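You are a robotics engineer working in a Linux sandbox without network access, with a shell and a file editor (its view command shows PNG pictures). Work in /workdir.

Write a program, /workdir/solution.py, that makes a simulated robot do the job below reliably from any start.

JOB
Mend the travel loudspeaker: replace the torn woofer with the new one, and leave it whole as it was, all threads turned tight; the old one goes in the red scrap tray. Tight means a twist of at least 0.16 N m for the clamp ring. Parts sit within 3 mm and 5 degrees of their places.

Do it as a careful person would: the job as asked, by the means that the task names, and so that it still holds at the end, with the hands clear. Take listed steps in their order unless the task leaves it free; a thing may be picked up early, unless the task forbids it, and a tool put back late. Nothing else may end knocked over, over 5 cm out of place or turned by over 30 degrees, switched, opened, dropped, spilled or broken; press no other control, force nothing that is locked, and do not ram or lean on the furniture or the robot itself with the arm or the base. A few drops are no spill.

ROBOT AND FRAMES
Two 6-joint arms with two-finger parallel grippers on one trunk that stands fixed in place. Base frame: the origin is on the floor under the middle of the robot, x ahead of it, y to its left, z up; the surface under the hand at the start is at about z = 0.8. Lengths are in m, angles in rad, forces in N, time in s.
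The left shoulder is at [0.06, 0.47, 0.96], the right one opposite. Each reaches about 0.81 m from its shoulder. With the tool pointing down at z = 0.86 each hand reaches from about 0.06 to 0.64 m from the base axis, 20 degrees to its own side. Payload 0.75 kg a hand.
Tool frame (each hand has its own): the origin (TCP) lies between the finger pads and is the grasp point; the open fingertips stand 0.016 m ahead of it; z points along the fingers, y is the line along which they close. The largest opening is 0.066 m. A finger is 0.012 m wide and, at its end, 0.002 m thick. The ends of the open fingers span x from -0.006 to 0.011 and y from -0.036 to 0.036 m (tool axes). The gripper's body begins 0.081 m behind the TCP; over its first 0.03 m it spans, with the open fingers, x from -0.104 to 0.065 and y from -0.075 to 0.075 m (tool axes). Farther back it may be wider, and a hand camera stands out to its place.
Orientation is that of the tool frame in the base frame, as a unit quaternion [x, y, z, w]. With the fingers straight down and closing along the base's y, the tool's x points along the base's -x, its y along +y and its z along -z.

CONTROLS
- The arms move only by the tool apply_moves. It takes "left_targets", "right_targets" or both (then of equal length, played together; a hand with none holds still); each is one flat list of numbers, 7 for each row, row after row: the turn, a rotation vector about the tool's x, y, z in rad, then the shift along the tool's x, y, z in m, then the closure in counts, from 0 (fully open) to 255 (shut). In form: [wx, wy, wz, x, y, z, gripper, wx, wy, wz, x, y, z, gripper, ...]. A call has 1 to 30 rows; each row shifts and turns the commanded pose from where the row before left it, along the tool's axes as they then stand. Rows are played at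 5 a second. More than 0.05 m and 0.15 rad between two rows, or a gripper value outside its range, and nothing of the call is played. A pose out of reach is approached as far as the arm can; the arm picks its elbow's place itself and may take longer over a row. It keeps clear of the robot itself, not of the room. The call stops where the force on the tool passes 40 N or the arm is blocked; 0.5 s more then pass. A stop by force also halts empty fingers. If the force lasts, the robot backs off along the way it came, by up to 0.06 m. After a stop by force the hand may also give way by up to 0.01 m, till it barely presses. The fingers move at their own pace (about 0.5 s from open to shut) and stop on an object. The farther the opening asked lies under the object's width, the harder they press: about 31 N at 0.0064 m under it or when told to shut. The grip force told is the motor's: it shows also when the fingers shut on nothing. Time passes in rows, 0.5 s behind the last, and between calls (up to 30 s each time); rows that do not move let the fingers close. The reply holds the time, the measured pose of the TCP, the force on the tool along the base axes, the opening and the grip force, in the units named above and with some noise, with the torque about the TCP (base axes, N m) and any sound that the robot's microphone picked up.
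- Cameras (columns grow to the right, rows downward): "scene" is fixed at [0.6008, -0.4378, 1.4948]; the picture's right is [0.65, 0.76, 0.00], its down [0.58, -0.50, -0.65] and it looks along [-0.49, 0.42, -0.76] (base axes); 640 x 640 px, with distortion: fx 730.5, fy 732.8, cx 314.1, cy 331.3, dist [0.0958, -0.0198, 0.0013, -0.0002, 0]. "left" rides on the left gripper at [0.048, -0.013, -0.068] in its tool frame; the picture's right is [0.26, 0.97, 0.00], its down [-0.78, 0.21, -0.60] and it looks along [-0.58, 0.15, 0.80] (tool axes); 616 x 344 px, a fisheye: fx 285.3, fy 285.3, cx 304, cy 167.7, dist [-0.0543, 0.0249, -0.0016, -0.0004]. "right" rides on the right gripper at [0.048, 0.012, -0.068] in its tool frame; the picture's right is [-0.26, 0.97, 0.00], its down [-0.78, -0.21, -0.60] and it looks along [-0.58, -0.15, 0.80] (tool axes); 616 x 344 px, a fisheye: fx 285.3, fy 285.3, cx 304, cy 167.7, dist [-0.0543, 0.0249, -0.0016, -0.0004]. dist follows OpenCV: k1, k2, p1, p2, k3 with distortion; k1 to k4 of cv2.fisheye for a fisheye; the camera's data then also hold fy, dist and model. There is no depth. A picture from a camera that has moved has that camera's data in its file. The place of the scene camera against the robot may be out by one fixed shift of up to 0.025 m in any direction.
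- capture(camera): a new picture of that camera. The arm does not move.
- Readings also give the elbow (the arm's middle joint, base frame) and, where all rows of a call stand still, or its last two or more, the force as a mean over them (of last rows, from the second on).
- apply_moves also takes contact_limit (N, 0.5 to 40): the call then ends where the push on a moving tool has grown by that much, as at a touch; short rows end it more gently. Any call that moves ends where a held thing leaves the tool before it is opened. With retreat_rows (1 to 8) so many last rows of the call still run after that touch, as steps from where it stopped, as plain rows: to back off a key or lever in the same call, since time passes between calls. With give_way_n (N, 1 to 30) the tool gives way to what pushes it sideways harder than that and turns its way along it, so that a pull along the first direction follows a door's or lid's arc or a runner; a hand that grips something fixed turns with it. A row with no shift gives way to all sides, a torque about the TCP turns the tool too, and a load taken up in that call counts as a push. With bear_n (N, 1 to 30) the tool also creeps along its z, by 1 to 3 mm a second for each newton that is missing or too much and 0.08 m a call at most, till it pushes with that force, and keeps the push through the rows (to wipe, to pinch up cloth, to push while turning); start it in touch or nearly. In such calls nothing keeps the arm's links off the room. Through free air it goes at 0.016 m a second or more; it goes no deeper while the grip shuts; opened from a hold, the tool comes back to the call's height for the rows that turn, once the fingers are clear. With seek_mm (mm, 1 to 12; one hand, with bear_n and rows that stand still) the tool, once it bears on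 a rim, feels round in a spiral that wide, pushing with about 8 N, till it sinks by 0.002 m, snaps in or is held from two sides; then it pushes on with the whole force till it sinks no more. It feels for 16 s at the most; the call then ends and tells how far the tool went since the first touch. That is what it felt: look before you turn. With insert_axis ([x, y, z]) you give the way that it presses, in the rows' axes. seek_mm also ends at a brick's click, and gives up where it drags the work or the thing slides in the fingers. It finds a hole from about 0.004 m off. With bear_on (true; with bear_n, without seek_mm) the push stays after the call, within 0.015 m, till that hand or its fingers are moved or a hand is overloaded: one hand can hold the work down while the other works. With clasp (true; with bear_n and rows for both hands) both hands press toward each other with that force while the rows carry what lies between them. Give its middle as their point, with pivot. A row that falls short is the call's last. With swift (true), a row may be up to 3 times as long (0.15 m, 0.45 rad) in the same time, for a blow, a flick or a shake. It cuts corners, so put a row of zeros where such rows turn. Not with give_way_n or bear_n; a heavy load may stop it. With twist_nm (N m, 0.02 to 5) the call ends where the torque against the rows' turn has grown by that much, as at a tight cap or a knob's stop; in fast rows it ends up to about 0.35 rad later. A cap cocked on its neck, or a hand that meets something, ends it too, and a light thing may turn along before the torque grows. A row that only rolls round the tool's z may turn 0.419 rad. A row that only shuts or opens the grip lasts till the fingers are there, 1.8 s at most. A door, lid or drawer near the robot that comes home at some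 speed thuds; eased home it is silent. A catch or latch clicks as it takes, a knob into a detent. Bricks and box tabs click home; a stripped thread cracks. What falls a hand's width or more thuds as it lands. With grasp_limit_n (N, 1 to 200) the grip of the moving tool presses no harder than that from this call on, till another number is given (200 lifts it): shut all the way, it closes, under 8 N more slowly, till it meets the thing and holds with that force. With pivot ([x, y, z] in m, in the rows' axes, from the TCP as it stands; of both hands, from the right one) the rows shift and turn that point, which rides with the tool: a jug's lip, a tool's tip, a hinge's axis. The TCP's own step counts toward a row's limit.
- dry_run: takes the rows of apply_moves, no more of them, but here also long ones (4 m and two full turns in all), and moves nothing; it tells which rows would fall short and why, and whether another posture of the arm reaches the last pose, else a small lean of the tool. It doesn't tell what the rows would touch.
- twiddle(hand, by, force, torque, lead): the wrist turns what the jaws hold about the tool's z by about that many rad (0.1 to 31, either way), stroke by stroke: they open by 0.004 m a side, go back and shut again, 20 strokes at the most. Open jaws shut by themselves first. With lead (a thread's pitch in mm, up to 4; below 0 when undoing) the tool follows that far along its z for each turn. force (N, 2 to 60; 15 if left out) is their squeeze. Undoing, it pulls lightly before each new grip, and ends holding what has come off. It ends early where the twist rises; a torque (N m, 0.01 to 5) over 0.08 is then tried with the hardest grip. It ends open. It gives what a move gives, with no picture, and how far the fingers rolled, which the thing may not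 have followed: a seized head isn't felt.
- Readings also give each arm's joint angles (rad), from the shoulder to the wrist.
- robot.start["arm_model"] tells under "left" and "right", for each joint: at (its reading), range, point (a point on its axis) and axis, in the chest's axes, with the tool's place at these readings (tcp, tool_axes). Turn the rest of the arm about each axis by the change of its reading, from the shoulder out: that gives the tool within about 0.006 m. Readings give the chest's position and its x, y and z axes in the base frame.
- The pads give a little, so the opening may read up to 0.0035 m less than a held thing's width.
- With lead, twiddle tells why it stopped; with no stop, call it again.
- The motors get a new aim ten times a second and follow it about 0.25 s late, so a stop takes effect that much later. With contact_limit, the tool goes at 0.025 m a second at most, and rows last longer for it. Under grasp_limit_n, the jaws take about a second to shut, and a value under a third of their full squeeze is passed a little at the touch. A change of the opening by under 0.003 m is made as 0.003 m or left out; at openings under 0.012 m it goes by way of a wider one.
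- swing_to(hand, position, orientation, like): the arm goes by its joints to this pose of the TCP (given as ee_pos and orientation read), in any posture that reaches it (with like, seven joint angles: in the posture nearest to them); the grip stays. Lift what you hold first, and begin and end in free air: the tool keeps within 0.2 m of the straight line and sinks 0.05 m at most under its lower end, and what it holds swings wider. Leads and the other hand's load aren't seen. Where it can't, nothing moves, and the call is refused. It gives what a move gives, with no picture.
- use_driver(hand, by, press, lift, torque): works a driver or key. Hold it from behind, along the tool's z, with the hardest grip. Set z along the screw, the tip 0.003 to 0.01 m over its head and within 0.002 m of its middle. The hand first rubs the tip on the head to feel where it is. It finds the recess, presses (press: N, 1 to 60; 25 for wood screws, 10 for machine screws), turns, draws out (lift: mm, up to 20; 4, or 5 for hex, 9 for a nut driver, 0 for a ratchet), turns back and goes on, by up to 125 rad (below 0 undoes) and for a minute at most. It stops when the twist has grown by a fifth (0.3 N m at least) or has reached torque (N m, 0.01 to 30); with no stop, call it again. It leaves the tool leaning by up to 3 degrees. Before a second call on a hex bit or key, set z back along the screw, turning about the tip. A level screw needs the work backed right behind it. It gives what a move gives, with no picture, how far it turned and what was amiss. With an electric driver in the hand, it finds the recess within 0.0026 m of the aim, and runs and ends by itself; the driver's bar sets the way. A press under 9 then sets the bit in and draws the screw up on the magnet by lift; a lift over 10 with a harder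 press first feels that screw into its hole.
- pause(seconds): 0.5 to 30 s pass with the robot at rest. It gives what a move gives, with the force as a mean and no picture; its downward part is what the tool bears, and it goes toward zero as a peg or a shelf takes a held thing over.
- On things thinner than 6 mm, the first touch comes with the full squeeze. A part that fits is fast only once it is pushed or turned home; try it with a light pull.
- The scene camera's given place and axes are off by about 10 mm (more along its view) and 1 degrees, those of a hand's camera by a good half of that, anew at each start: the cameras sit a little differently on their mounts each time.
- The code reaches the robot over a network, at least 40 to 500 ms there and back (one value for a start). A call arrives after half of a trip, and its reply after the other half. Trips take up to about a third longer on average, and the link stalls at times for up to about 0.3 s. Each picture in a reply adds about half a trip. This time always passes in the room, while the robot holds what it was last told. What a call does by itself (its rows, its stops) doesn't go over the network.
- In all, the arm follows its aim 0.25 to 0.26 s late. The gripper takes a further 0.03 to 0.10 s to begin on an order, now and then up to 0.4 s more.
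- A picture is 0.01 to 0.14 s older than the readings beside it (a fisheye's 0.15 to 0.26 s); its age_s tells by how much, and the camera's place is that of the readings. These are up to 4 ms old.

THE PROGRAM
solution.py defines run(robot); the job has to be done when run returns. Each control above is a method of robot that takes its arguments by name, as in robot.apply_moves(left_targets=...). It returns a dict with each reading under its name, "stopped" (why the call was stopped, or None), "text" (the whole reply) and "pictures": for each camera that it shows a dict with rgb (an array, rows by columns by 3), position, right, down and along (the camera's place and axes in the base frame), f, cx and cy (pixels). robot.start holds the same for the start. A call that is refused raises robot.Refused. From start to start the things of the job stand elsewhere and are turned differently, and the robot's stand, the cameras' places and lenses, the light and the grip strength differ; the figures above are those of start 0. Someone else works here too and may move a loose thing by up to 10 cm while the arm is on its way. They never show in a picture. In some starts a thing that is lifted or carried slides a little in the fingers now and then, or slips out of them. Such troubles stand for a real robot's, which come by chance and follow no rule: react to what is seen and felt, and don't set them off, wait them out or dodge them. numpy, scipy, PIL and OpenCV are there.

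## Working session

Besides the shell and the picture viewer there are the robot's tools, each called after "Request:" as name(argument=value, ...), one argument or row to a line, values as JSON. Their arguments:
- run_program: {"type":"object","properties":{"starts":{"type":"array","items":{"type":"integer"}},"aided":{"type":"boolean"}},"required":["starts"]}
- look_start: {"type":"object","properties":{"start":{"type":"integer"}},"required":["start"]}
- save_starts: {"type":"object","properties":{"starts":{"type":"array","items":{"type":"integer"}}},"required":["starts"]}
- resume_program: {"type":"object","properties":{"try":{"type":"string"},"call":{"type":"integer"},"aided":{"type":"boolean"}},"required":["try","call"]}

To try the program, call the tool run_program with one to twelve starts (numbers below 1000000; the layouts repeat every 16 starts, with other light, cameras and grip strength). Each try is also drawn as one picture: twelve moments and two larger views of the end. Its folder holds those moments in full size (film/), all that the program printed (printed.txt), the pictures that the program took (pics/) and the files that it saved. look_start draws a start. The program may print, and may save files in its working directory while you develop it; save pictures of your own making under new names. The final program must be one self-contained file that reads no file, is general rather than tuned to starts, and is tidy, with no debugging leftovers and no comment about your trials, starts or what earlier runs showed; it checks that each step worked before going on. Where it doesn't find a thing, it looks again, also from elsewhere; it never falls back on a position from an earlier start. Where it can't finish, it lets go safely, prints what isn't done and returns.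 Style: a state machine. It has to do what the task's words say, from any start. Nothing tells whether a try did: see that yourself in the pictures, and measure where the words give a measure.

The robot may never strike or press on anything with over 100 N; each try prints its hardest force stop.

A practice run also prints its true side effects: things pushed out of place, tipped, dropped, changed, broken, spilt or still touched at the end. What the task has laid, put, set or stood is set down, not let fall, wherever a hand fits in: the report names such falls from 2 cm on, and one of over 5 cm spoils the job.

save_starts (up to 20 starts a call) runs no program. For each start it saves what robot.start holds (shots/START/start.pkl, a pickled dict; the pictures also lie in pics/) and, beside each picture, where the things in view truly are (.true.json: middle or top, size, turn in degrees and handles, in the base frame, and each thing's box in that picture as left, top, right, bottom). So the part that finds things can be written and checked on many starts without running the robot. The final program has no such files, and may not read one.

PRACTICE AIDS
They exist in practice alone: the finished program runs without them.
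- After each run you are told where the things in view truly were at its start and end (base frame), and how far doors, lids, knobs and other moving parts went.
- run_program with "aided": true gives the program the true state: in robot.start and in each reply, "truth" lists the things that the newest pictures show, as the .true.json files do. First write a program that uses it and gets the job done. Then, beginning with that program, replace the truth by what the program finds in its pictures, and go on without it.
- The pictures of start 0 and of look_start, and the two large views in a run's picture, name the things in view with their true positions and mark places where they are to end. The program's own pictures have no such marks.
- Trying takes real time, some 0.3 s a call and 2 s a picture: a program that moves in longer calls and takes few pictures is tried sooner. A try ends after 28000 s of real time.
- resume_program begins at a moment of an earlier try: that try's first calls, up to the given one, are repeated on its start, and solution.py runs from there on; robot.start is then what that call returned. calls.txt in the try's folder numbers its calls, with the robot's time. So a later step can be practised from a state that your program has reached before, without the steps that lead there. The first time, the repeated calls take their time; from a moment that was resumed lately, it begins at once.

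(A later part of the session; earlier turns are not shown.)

```bash
cd /workdir; ls; ls dev dev/src; wc -l dev/src/*; ls runs | tail -30
```

```text
__pycache__
dev
pics
runs
shots
solution.py
start0
dev:
bench.py
brief.sh
build.sh
calls.py
cam.py
casefit.py
ck.py
cycles.py
e1.py
e10.py
e11.py
e12.py
e13.py
e14.py
e15.py
e16.py
e17.py
e18.py
e19.py
e2.py
e20.py
e21.py
e22.py
e23.py
e24.py
e25.py
e26.py
e3.py
e30.py
e31.py
e32.py
e33.py
e34.py
e35.py
e36.py
e37.py
e38.py
e39.py
e4.py
e40.py
e41.py
e42.py
e44.py
e45.py
e5.py
e6.py
e7.py
e8.py
e9.py
ed.py
ev.sh
exp_common.py
fake.py
finger.pkl
fingerba.py
footer.py
handeye.py
jointfit.py
joints.py
kicks.py
lab.py
lib0.py
mkset.py
mont.py
pic.py
raw43.py
rb.sh
rep.py
replay.py
ring_common.py
ringyaw.py
show.sh
src
src_v068
src_v1
sum.sh
tr.py
tset.py

dev/src:
00_head.py
10_geometry.py
20_vision.py
30_things.py
35_strays.py
40_arm.py
45_space.py
50_cell.py
60_hands.py
70_repair.py
    17 dev/src/00_head.py
   153 dev/src/10_geometry.py
   293 dev/src/20_vision.py
   279 dev/src/30_things.py
   205 dev/src/35_strays.py
   231 dev/src/40_arm.py
    93 dev/src/45_space.py
   224 dev/src/50_cell.py
   352 dev/src/60_hands.py
   622 dev/src/70_repair.py
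  2469 total
075_start12
075_start2
075_start3
075_start5
075_start6
076_start1
076_start12
076_start2
076_start3
076_start5
076_start6
077_start18
077_start22
077_start25
077_start29
078_start22
079_start17
079_start18
079_start21
079_start22
079_start24
079_start28
080_start25
080_start30
080_start31
080_start32
080_start33
080_start35
080_start36
080_start39
```

```bash
cd /workdir; cat dev/src/70_repair.py
```

```text
# ---------------------------------------------------------------- planning

UPRIGHT_REACH = 0.568       # from the shoulder, with the fingers straight down
LEANING_REACH = 0.71
NEAREST_WORK = 0.25         # clear of the robot's trunk and of the bench's edge
LABEL_SPOTS = [np.array([x, 0.004, CASE_TOP]) for x in (0.043, 0.053)]


def plan_move(cell, part, source, targets):
    """The easiest stance for taking the part from which it can be brought to one of the targets, or None."""
    plans = []
    for hand in cell.hands:
        for lean in LEANS if upright(source) else FULL_LEANS:
            for take in hand.grasps(part, source, [lean])[:8]:
                give = hand.placing(part, held_frame(take.tool, source), targets, take.q)
                if give:
                    take.cost += give.cost
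                    plans.append(take)
    return easiest(plans)


def scrap_poses(tray, source):
    """Poses of the torn woofer on the tray's floor: upright, or tilted as it is at the source."""
    floor = apply(tray, Z * (TRAY_FLOOR - TRAY.height))
    return resting(TORN, floor) + ([] if upright(source) else resting(TORN, floor, tilt_of(source)))


def plan_pull(cell):
    """Stances for one hand round the grille and the other on the label, and the spot on the label."""
    plans = []
    for puller in cell.hands:
        grips = puller.grasps(GRILLE, cell.seat(GRILLE), FULL_LEANS)
        for spot in LABEL_SPOTS:
            holds = puller.other.presses(apply(cell.case, spot), FULL_LEANS, cell.solids([SPEAKER]))
            for grip in grips if holds else ():
                gaps = ball_gap(grip.balls, np.array([hold.balls for hold in holds]))
                costs = [0.5 * hold.cost for hold in holds] + 60 * np.maximum(0.022 - gaps, 0) + 20 * spot[0]
                if gaps[costs.argmin()] > 0.012:
                    plans.append((grip.cost + costs.min(), grip, holds[costs.argmin()], spot))
    return min(plans, key=lambda plan: plan[0])[1:] if plans else None


def overreach(cell, places):
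    """By how much the arms would fall short of their work, were the case's axis at each of these places."""
    short = np.min([hand.stretch(places) for hand in cell.hands], axis=0) - UPRIGHT_REACH
    short = np.maximum(short, NEAREST_WORK - places[..., 0])
    if cell.untouched(GRILLE):
        label = places + cell.case[:3, :3] @ LABEL_SPOTS[0]
        both = [np.maximum(hand.stretch(places), hand.other.stretch(label)) for hand in cell.hands]
        short = np.maximum(short, np.min(both, axis=0) - LEANING_REACH)
    return short


def plan_slide(cell, spare):
    """The least shift of the case over bare bench that brings it within reach."""
    shifts = grid(span(0.1, MAP_STEP), span(0.1, MAP_STEP), [0.0])
    shifts = shifts[overreach(cell, cell.case[:3, 3] + shifts) < -spare]
    rim = apply(cell.case, rounded_rim(*CASE_ENDS, CASE_HALF_WIDTH, CASE_CORNER)[0][::4])
    room = np.min([solid.distance(rim + shifts[:, None]) for solid in cell.solids([SPEAKER, NECK])], axis=(0, 2))
    return shifts[(np.linalg.norm(shifts, axis=1) + 5 * np.maximum(0.015 - room, 0)).argmin()]


# ---------------------------------------------------------------- the job

CASE_PRESS = 22.0           # N, with which one hand holds the case down while the other pulls the grille
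ROCKING = np.r_[[0 * Z], np.repeat(circle(8) * 0.8, 2, axis=0), [0 * Z]]    # N m; a straight pull jams the grille
STROKE = 2.8                # the wrist rolls this far to either side in a stroke
RING_THREAD = 6.6 * np.pi   # the ring is free after this much of a turn
RING_TWIST = 0.21           # N m, beyond the friction of the wrist
RELEASE_HEIGHT = 0.009
SWEEP = grid([0.3, 0.5], [-0.3, -0.1, 0.1, 0.3], [TABLE])


@dataclass
class Play:
    """How far a thing may be from its place: below, above and aside (m), and its tilt and turn (degrees)."""
    below: float
    above: float
    aside: float
    tilt: float
    turn: float = 360

    def allows(self, miss):
        return (-self.below < miss[2, 3] < self.above and np.hypot(*miss[:2, 3]) < self.aside
                and tilt_of(miss) < np.radians(self.tilt) and abs(yaw_of(miss)) < np.radians(self.turn))


SEATED = {GRILLE: Play(0.002, 0.012, 0.003, 8), RING: Play(0.002, THREAD_LENGTH + 0.002, 0.002, 5),
          TORN: Play(0.006, 0.006, 0.005, 12), NEW: Play(0.004, 0.004, 0.003, 7)}
ON_NECK = Play(0.006, 0.012, 0.006, 12)
RING_TIGHT = Play(0.002, 0.003, 0.002, 5)
GRILLE_SNAPPED = Play(0.0015, 0.001, 0.002, 3)
GRILLE_HOME = Play(0.0015, 0.0006, 0.002, 3)
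STILL = Play(0.01, 0.01, 0.003, 5, 2)
AT_HOME = Play(0.01, 0.01, 0.03, 5, 22)
PATIENCE = 16               # for one state; a pass counts as 1, a failure as 3


class State(Enum):
    SEARCH = "find a thing"
    CALIBRATE = "calibrate the arms"
    PUT_DOWN = "set down what a hand holds"
    STAND_UP = "stand a fallen part on the bench"
    SLIDE = "slide the speaker within reach"
    PULL_GRILLE = "pull the grille off"
    UNSCREW = "unscrew the clamp ring"
    SCRAP = "put the torn woofer in the scrap tray"
    INSERT = "put the new woofer in"
    SEAT_RING = "set the clamp ring on its thread"
    TIGHTEN = "turn the clamp ring tight"
    FIT_GRILLE = "set the grille on"
    PRESS_GRILLE = "press the grille home"
    SLIDE_BACK = "slide the speaker back"
    CHECK = "check the work"


class Repair:
    """The state machine. Each state does one step and checks it; the next state follows from where the things are."""

    def __init__(self, robot):
        self.robot = robot
        self.cell = Cell(robot)
        self.hands = self.cell.hands
        self.seated = set()         # the parts that were seen to sit right in the case
        self.fastened = set()       # those of them that were then turned tight or pressed home
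        self.checked = False
        self.home = None            # where the case stood at first
        self.spare = 0.0            # how far inside the arms' reach the case has to stand
        self.threaded = RING_THREAD
        self.ring_press = 10.0      # N; keeps the case from turning with the ring

    def due(self):
        """The states that are still to be gone through, in their order."""
        cell, where = self.cell, self.cell.where
        self.seated = seated = {part for part in self.seated if where[part] is Place.CASE}
        self.fastened = fastened = self.fastened & seated
        found = where[SPEAKER] is not Place.UNKNOWN
        rules = [(State.PUT_DOWN, any(hand.part for hand in self.hands)),
                 (State.SEARCH, not found),
                 (State.CALIBRATE, self.home is None),
                 (State.SEARCH, Place.UNKNOWN in where.values()),
                 (State.STAND_UP, any(map(cell.astray, (GRILLE, RING, NEW)))),
                 (State.SLIDE, found and GRILLE not in fastened and overreach(cell, cell.case[:3, 3]) > 0.008 - self.spare),
                 (State.PULL_GRILLE, where[GRILLE] is Place.CASE and not (RING in fastened and GRILLE in seated)),
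                 (State.UNSCREW, where[RING] is Place.CASE and not {NEW, RING} <= seated),
                 (State.SCRAP, where[TORN] is not Place.TRAY),
                 (State.INSERT, NEW not in seated),
                 (State.SEAT_RING, RING not in seated),
                 (State.TIGHTEN, RING not in fastened),
                 (State.FIT_GRILLE, GRILLE not in seated),
                 (State.PRESS_GRILLE, GRILLE not in fastened),
                 (State.SLIDE_BACK, self.home is not None and not AT_HOME.allows(inverse(self.home) @ cell.case)),
                 (State.CHECK, not self.checked)]
        return list(dict.fromkeys(state for state, is_due in rules if is_due))

    def run(self):
        effort = Counter()
        for hand in self.hands:
            hand.relax()
        while (due := self.due()) and effort[due[0]] < PATIENCE:
            effort[due[0]] += 1 if self.step(due[0]) else 3
        if due:
            self.give_up()
            print("Not done: " + "; ".join(state.value for state in due) + ".")
        else:
            print("The loudspeaker is mended.")

    def step(self, state):
        if self.attempt(getattr(self, state.name.lower()), state.value):
            return True
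        for hand in self.hands:
            hand.shunned.append(hand.q)
        self.recover()
        return False

    @staticmethod
    def attempt(action, purpose="draw back"):
        """Whether the action works. A refused call, or a picture that no sense can be made of, fails it like any trouble."""
        try:
            action()
            return True
        except Exception as trouble:
            print(f"{purpose}: {trouble}")
            return False

    def recover(self):
        """Bring both hands clear, keeping only what they carry."""
        for hand in self.hands:
            self.attempt(hand.draw_back)
        if self.hands[0].gap_to_other([self.hands[0].q]) < 0.05:
            self.attempt(min(self.hands, key=lambda hand: hand.opening + bool(hand.part)).park)
        for hand in self.hands:
            if not hand.part:
                self.attempt(lambda: hand.set_opening(WIDEST))
        self.cell.case_may_have_moved(0.01)

    def give_up(self):
        for hand in self.hands:
            if hand.part:
                self.attempt(hand.put_down_here)
        for hand in self.hands:
            self.attempt(hand.park)

    def nearest(self, point):
        return min(self.hands, key=lambda hand: hand.stretch(point))

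    # ------------------------------------------------ finding things

    def search_views(self, part):
        last = self.cell.frame_of(part)
        if last is None:
            yield self.cell.scene()
        elif self.nearest(last[:3, 3]).go_to_view(last[:3, 3], 0.24):
            yield self.nearest(last[:3, 3]).look()
        for hand in self.hands:
            hand.park()
        yield self.cell.scene()
        for point in SWEEP:
            if self.nearest(point).go_to_view(point, 0.28):
                yield self.nearest(point).look()

    def search(self):
        cell = self.cell
        part = next(part for part, place in cell.where.items() if place is Place.UNKNOWN)
        for view in self.search_views(part):
            if part in cell.handled:
                for clue in cell.clues(view, part):
                    frame = self.nearest(clue[:3, 3]).inspect(part, clue)
                    if frame is not None:
                        self.judge(part, inverse(cell.seat(part)) @ frame)
                        return
            elif seen := find_case(view, cell.case_outline()) if part is SPEAKER else cell.spot(view, part):
                cell.note(part, seen.frame)
                return
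        if part is NEW:
            cell.handled.add(NEW)       # it may have fallen over
        raise Trouble(f"the {part.name} is nowhere to be seen")

    def judge(self, part, miss):
        """Keep in mind where the part is, given its pose against its seat.
        A ring or grille that is askew on the neck may have caught there, so it has to come off the way it did at first."""
        right = SEATED[part].allows(miss)
        self.seated = self.seated | {part} if right else self.seated - {part}
        if right or (part in (RING, GRILLE) and ON_NECK.allows(miss)):
            self.cell.where[part] = Place.CASE
        else:
            self.cell.note(part, self.cell.seat(part) @ miss)

    def calibrate(self):
        """Each hand finds its camera's place from its fingers, and its reading errors from views of the case."""
        cell = self.cell
        for hand in self.hands:
            pictures, postures = [self.robot.start["pictures"][hand.name]], []
            for distance in (0.22, 0.19, 0.17, 0.2, 0.24, 0.18):
                if not hand.go_to_view(apply(cell.case, CASE_MIDDLE + Z * CASE_TOP), distance, postures):
                    break
                postures.append(hand.q.copy())
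                pictures.append(hand.picture())
                mount = find_mount(pictures, hand.stated_mount, hand.opening)
                if mount is not None:
                    hand.mount = mount
                    view = View(pictures[-1], hand.tool() @ hand.mount)
                    if cell.sight_case(hand, view, 0.02 if hand.sightings else 0.045) is None:
                        cell.lose(SPEAKER)
                    cell.map_bench(view)
                    cell.notice(view)
                if hand.sightings >= 3:
                    break
        if not all(hand.sightings for hand in self.hands):
            raise Trouble("a hand has not seen both its fingers and the case")
        self.home = cell.case

    # ------------------------------------------------ moving things

    def put_down(self):
        for hand in self.hands:
            if hand.part:
                hand.other.park()
                hand.put_down([hand])

    def stand_up(self):
        """A part that lies on its face takes more passes: it is stood on its edge, if need be after a move to open bench."""
        cell = self.cell
        part = next(filter(cell.astray, (GRILLE, RING, NEW)))
        source = cell.frames[part]
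        for tilt in (0.0, ON_EDGE, tilt_of(source)):
            for spot in islice(cell.free_spots(part, [self.nearest(source[:3, 3])]), 3):
                if stance := plan_move(cell, part, source, resting(part, spot, tilt)):
                    stance.hand.pick(part, stance)
                    stance.hand.put_down([stance.hand])
                    cell.where[part] = Place.UNKNOWN
                    return
        raise Trouble(f"no hand can take the {part.name} as it lies")

    def fetch(self, part, targets):
        """Pick the part up for these targets; where no hand reaches both ends, it is handed over by way of the bench."""
        cell = self.cell
        stance = plan_move(cell, part, cell.frame_of(part), targets)
        if stance is None:
            relay = easiest(grasp for hand in self.hands for grasp in hand.grasps(part, cell.frame_of(part), FULL_LEANS))
            if relay:
                relay.hand.pick(part, relay)
                relay.hand.put_down(self.hands, lambda frame: plan_move(cell, part, frame, targets))
                stance = plan_move(cell, part, cell.frame_of(part), targets)
        if stance is None:
            raise Trouble(f"the {part.name} is out of reach")
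        stance.hand.pick(part, stance)
        return stance.hand

    def sight_seat(self, hand, yaw, reach):
        """The seat of the held part, by sight, turned to that yaw."""
        known, seat = self.cell.seat(hand.part), hand.sight_case(reach)[0] @ pose(Z * hand.part.seat)
        if apart(known[:3, 3], seat[:3, 3]) > reach:
            raise Trouble("the speaker has moved")
        return flat_pose(*seat[:3, 3], yaw)

    def aim_at_case(self, hand, targets, height):
        """Bring the held part that much over its seat, by sight; returns the seat's pose."""
        yaw = yaw_of(hand.bring_over(targets, height + 0.008))
        for reach in (0.03, 0.012):
            seat = self.sight_seat(hand, yaw, reach)
            hand.settle(hand.holding_at(seat, height), 0.0012, 0.002)
        return seat

    def drag_case(self, goal):
        """Slide the case over the bench to that pose, by its outermost part."""
        cell, part = self.cell, self.cell.outermost()
        way = goal @ inverse(cell.case)
        stance = easiest(grasp for hand in self.hands for grasp in hand.grasps(part, cell.frame_of(part), LEANS)
                         if posture_ok(hand.joints_for(way @ grasp.tool, grasp.q)))
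        if stance is None:
            raise Trouble("no hand can slide the speaker")
        hand = stance.hand
        hand.other.park()
        hand.reach_for(part, stance)
        hand.clasp(part)
        held = inverse(hand.tool()) @ cell.case
        beyond = 0.003 * unit(gap(goal, cell.case)[:3])
        try:
            hand.move(shifted(goal, beyond) @ inverse(held), 0.005, rest=1)
        finally:
            cell.note(SPEAKER, hand.tool() @ held)
        hand.release()
        hand.rise()
        cell.sight_case(hand, hand.look(), 0.03)

    def slide(self):
        self.drag_case(shifted(self.cell.case, plan_slide(self.cell, self.spare)))

    def slide_back(self):
        self.drag_case(self.home)

    # ------------------------------------------------ taking the speaker apart

    def pull_grille(self):
        cell = self.cell
        plan = plan_pull(cell)
        if plan is None:
            self.spare += 0.015
            raise Trouble("the hands can't both reach the speaker")
        grip, hold, spot = plan
        puller, holder = grip.hand, hold.hand
        puller.park()
        known, axes = cell.case, hold.tool[:3, :3]
        holder.hover(hold.tool, 0.04)
        case, _ = holder.sight_case(0.03)
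        if apart(case[:3, 3], known[:3, 3]) > 0.01:
            raise Trouble("the speaker has moved")
        holder.set_opening(0.0)
        holder.touch(placed(apply(case, spot), axes, lowest_corner(axes)))
        holder.push(-Z * CASE_PRESS)
        frame = puller.reach_for(GRILLE, grip)
        puller.clasp(GRILLE)
        start = puller.tool()
        self.prise(puller, frame[:3, 3])
        puller.take_up(GRILLE, inverse(start) @ frame)
        puller.check_grip()
        holder.rise()
        holder.park()
        holder.set_opening(WIDEST)
        puller.check_load(puller.look())
        puller.put_down([puller, self.nearest(cell.case[:3, 3])])

    def prise(self, puller, top):
        """Rock the grille round, pulling ever harder, till it comes and can be lifted without catching."""
        start, puller.heard = puller.tool(), ""
        for force in (5, 7, 9, 11, 13, 15, 17, 19):
            puller.push(Z * force, top, ROCKING)
            if "pop" in puller.heard or puller.tool()[2, 3] > start[2, 3] + 0.008:
                puller.move(shifted(start, Z * 0.035), 0.005, rest=1)
                if puller.force[2] > -7.5:
                    return
        raise Trouble("the grille has not come off")

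    def grip_ring(self, worker, roll):
        """Take the ring squarely from above, with the wrist at that roll, and bear down on it; returns its pose."""
        cell = self.cell
        if worker.holds(RING):
            worker.release()
            worker.rise(RING.grip + 0.01)
            worker.roll_to(roll)
            cell.case_may_have_moved(0.003)
        else:
            worker.other.park()
            self.over_ring(worker, roll, 0.025)
        for _ in range(3):
            ring = worker.sight(RING, 0.03)
            grasp = grasp_pose(RING, ring, hand_axes(heading_of(worker.tool()), 0), 0.001)
            if apart(grasp[:3, 3], worker.tool()[:3, 3]) < 0.008:
                worker.move(shifted(grasp, Z * (RING.grip + 0.006)), rest=1)
                worker.settle(grasp)
                worker.clasp(RING)
                worker.push(-Z * self.ring_press)
                return worker.gripped(RING, ring)
            if overreach(cell, cell.case[:3, 3]) > 0.008:
                break
            self.over_ring(worker, roll, 0.015)
        raise Trouble("the speaker has moved")

    def over_ring(self, worker, roll, height):
        top = shifted(self.cell.seat(RING), Z * (RING.grip + height))
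        q = worker.joints_for(grasp_pose(RING, top, hand_axes(0, 0), 0.0))
        worker.travel(None if q is None else np.r_[q[:5], roll])

    def unscrew(self):
        worker = self.nearest(self.cell.case[:3, 3])
        for _ in range(8):
            ring = self.grip_ring(worker, STROKE if self.threaded else 0.0)
            if self.threaded:
                stroke = np.clip(self.threaded, 2.2, 2 * STROKE)
                begun = self.break_loose(worker, ring) if self.threaded == RING_THREAD else 0.0
                worker.screw(ring[:3, 3], begun - stroke)
                self.threaded = max(self.threaded - stroke, 0.0)
            if not self.threaded:
                if self.lift_ring(worker, ring):
                    worker.put_down([worker])
                    return
                self.threaded = np.pi
        raise Trouble("the ring does not come free")

    def break_loose(self, worker, ring):
        """Undo the ring slowly until it runs lightly; returns how far it has turned."""
        worker.screw(ring[:3, 3], -0.35, 0.04)
        twists = []
        for _ in range(3):
            worker.screw(ring[:3, 3], -0.08, 0.04)
            twists.append(abs(worker.torque[2]))
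        if np.mean(twists) > 0.22:
            self.press_harder()
            raise Trouble("the case turns with the ring")
        return 0.35 + 0.08 * len(twists)

    def lift_ring(self, worker, ring):
        """Lift the ring off its thread; if the case comes along, set it back."""
        cell = self.cell
        ring, start = worker.gripped(RING, ring), worker.tool()
        worker.move(shifted(start, Z * 0.012), 0.002, rest=1)
        lift, view = worker.tool() @ inverse(start), worker.look()
        outline = case_outline(NECK, [(RING, lift @ ring)])
        standing, lifted = (fit_outline(view, case, outline, spread(0.002, 0.002, 3, 5)) for case in (cell.case, lift @ cell.case))
        if lifted and lifted.frame[2, 3] > TABLE + 0.005 and lifted.support > 10 + (standing.support if standing else 0):
            worker.move(start, 0.002, rest=1)
            return False
        worker.take_up(RING, inverse(start) @ ring)
        worker.rise(0.018)
        worker.check_load(worker.look())
        return True

    def scrap(self):
        cell = self.cell
        hand = self.fetch(TORN, scrap_poses(cell.frames[TRAY], cell.frame_of(TORN)))
        for _ in range(3):
            known = cell.frames[TRAY]
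            target = hand.bring_over(scrap_poses(known, hand.load()), 0.035)
            view = hand.look()
            hand.check_load(view)
            shift = gap(hand.sight(TRAY, 0.03, view), known)[:3]
            if np.linalg.norm(shift) < 0.015:
                hand.lower(shifted(target, shift))
                hand.let_go()
                hand.rise()
                hand.sight(TORN, 0.015)
                return
        raise Trouble("the tray keeps moving")

    # ------------------------------------------------ putting it together

    def sits_right(self, hand, part, play):
        """Whether the part is that near its seat; if it doesn't seem so, a second look from elsewhere decides."""
        for again in (False, True):
            if again:
                hand.go_to_view(self.cell.seat(part)[:3, 3], 0.14, [hand.q])
            case, view = hand.sight_case()
            seat = case @ pose(Z * part.seat)
            seen = see_part(view, part, seat, 0.01, 0.003, 5)
            if seen and play.allows(inverse(seat) @ seen.frame):
                if part is RING and not shows_cone(view, case @ pose(Z * NEW.seat)):
                    self.cell.lose(NEW)
                return True
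        return False

    def check_seat(self, hand, part):
        if not self.sits_right(hand, part, SEATED[part]):
            self.cell.lose(part)
        self.seated.add(part)

    def insert(self):
        targets = turns_of(self.cell.seat(NEW))
        hand = self.fetch(NEW, targets)
        hand.lower(self.aim_at_case(hand, targets, 0.023), 0.0007)
        hand.let_go()
        self.cell.where[NEW] = Place.CASE
        hand.rise(0.015)
        self.check_seat(hand, NEW)

    def ease_on(self, hand, seat, height):
        """Let the ring or grille slide out of a light grip just over the neck: it finds its seat best by itself."""
        part = hand.part
        hand.settle(hand.holding_at(seat, height), 0.0007, 0.0015)
        hand.squeeze(2)
        for _ in range(3):
            seat = self.sight_seat(hand, yaw_of(seat), 0.008)
            if apart(seat[:3, 3], hand.load()[:3, 3]) < 0.0007:
                break
            hand.settle(hand.holding_at(seat, height), 0.0005, 0.0015)
        hand.set_opening(hand.opening + 0.004, 2)
        hand.set_opening(WIDEST)
        hand.part, self.cell.where[part] = None, Place.CASE
        self.cell.case_may_have_moved(0.003)

    def seat_ring(self):
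        targets = turns_of(self.cell.seat(RING))
        hand = self.fetch(RING, targets)
        self.ease_on(hand, self.aim_at_case(hand, targets, THREAD_LENGTH + 0.02), THREAD_LENGTH + RELEASE_HEIGHT)
        hand.rise(0.008)
        self.check_seat(hand, RING)

    def tighten(self):
        worker = self.nearest(self.cell.case[:3, 3])
        friction = worker.roll_friction()
        for _ in range(7):
            ring = self.grip_ring(worker, -STROKE)
            if worker.screw(ring[:3, 3], 2 * STROKE, twist_nm=0.12) and self.try_twist(worker, friction):
                self.threaded = RING_THREAD
                worker.release()
                worker.rise(0.02)
                if not self.sits_right(worker, RING, RING_TIGHT):
                    self.seated -= {RING, NEW}
                    raise Trouble("the ring is tight before it is down, so it or the woofer sits askew")
                self.fastened.add(RING)
                return
        self.seated.discard(RING)
        raise Trouble("the ring has not taken the thread")

    def try_twist(self, worker, friction):
        """Turn the ring on in small steps; tells whether it takes the full twist at several of them."""
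        ring, firm = self.grip_ring(worker, 0.0), 0
        for _ in range(16):
            worker.screw(ring[:3, 3], 0.045)
            firm += worker.torque[2] - friction > RING_TWIST
            if firm == 4:
                return True
        self.press_harder()
        return False

    def press_harder(self):
        self.ring_press = min(self.ring_press + 3, 18)

    def fit_grille(self):
        """A jolt can loosen the ring, so that counts as tight only if the case has stood still."""
        cell = self.cell
        targets = turns_of(cell.seat(GRILLE), 6)
        hand = self.fetch(GRILLE, targets)
        self.ease_on(hand, self.aim_at_case(hand, targets, 0.025), RELEASE_HEIGHT)
        before = cell.case
        self.fastened.discard(RING)
        hand.rise(0.022)
        self.check_seat(hand, GRILLE)
        if STILL.allows(inverse(before) @ cell.case):
            self.fastened.add(RING)

    def press_grille(self):
        cell = self.cell
        top = cell.seat(GRILLE)[:3, 3]
        stance = easiest(press for hand in self.hands for press in hand.presses(top, LEANS, cell.solids([SPEAKER, NECK])))
        if stance is None:
            raise Trouble("the grille is out of reach")
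        hand, axes = stance.hand, stance.tool[:3, :3]
        hand.other.park()
        hand.hover(stance.tool, 0.03)
        top = hand.sight(GRILLE, 0.03)[:3, 3]
        hand.set_opening(0.0)
        hand.touch(placed(top, axes, TIP))
        hand.heard = ""
        for force in range(12, 40, 4):
            hand.push(-Z * force, top)
            if "snap" in hand.heard:
                break
        hand.rise()
        hand.set_opening(WIDEST)
        if not self.sits_right(hand, GRILLE, GRILLE_SNAPPED if "snap" in hand.heard else GRILLE_HOME):
            self.seated.discard(GRILLE)
            raise Trouble("the grille has not gone home")
        self.fastened.add(GRILLE)

    def check(self):
        """A last look at the tray, since others work here too; then the hands go clear."""
        cell = self.cell
        hand = self.nearest(cell.frames[TRAY][:3, 3])
        if hand.go_to_view(cell.frames[TRAY][:3, 3], 0.2):
            view = hand.look()
            hand.sight(TRAY, 0.03, view)
            hand.sight(TORN, 0.03, view)
        for hand in self.hands:
            hand.park()
        self.checked = cell.where[TORN] is Place.TRAY


def run(robot):
    Repair(robot).run()
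```

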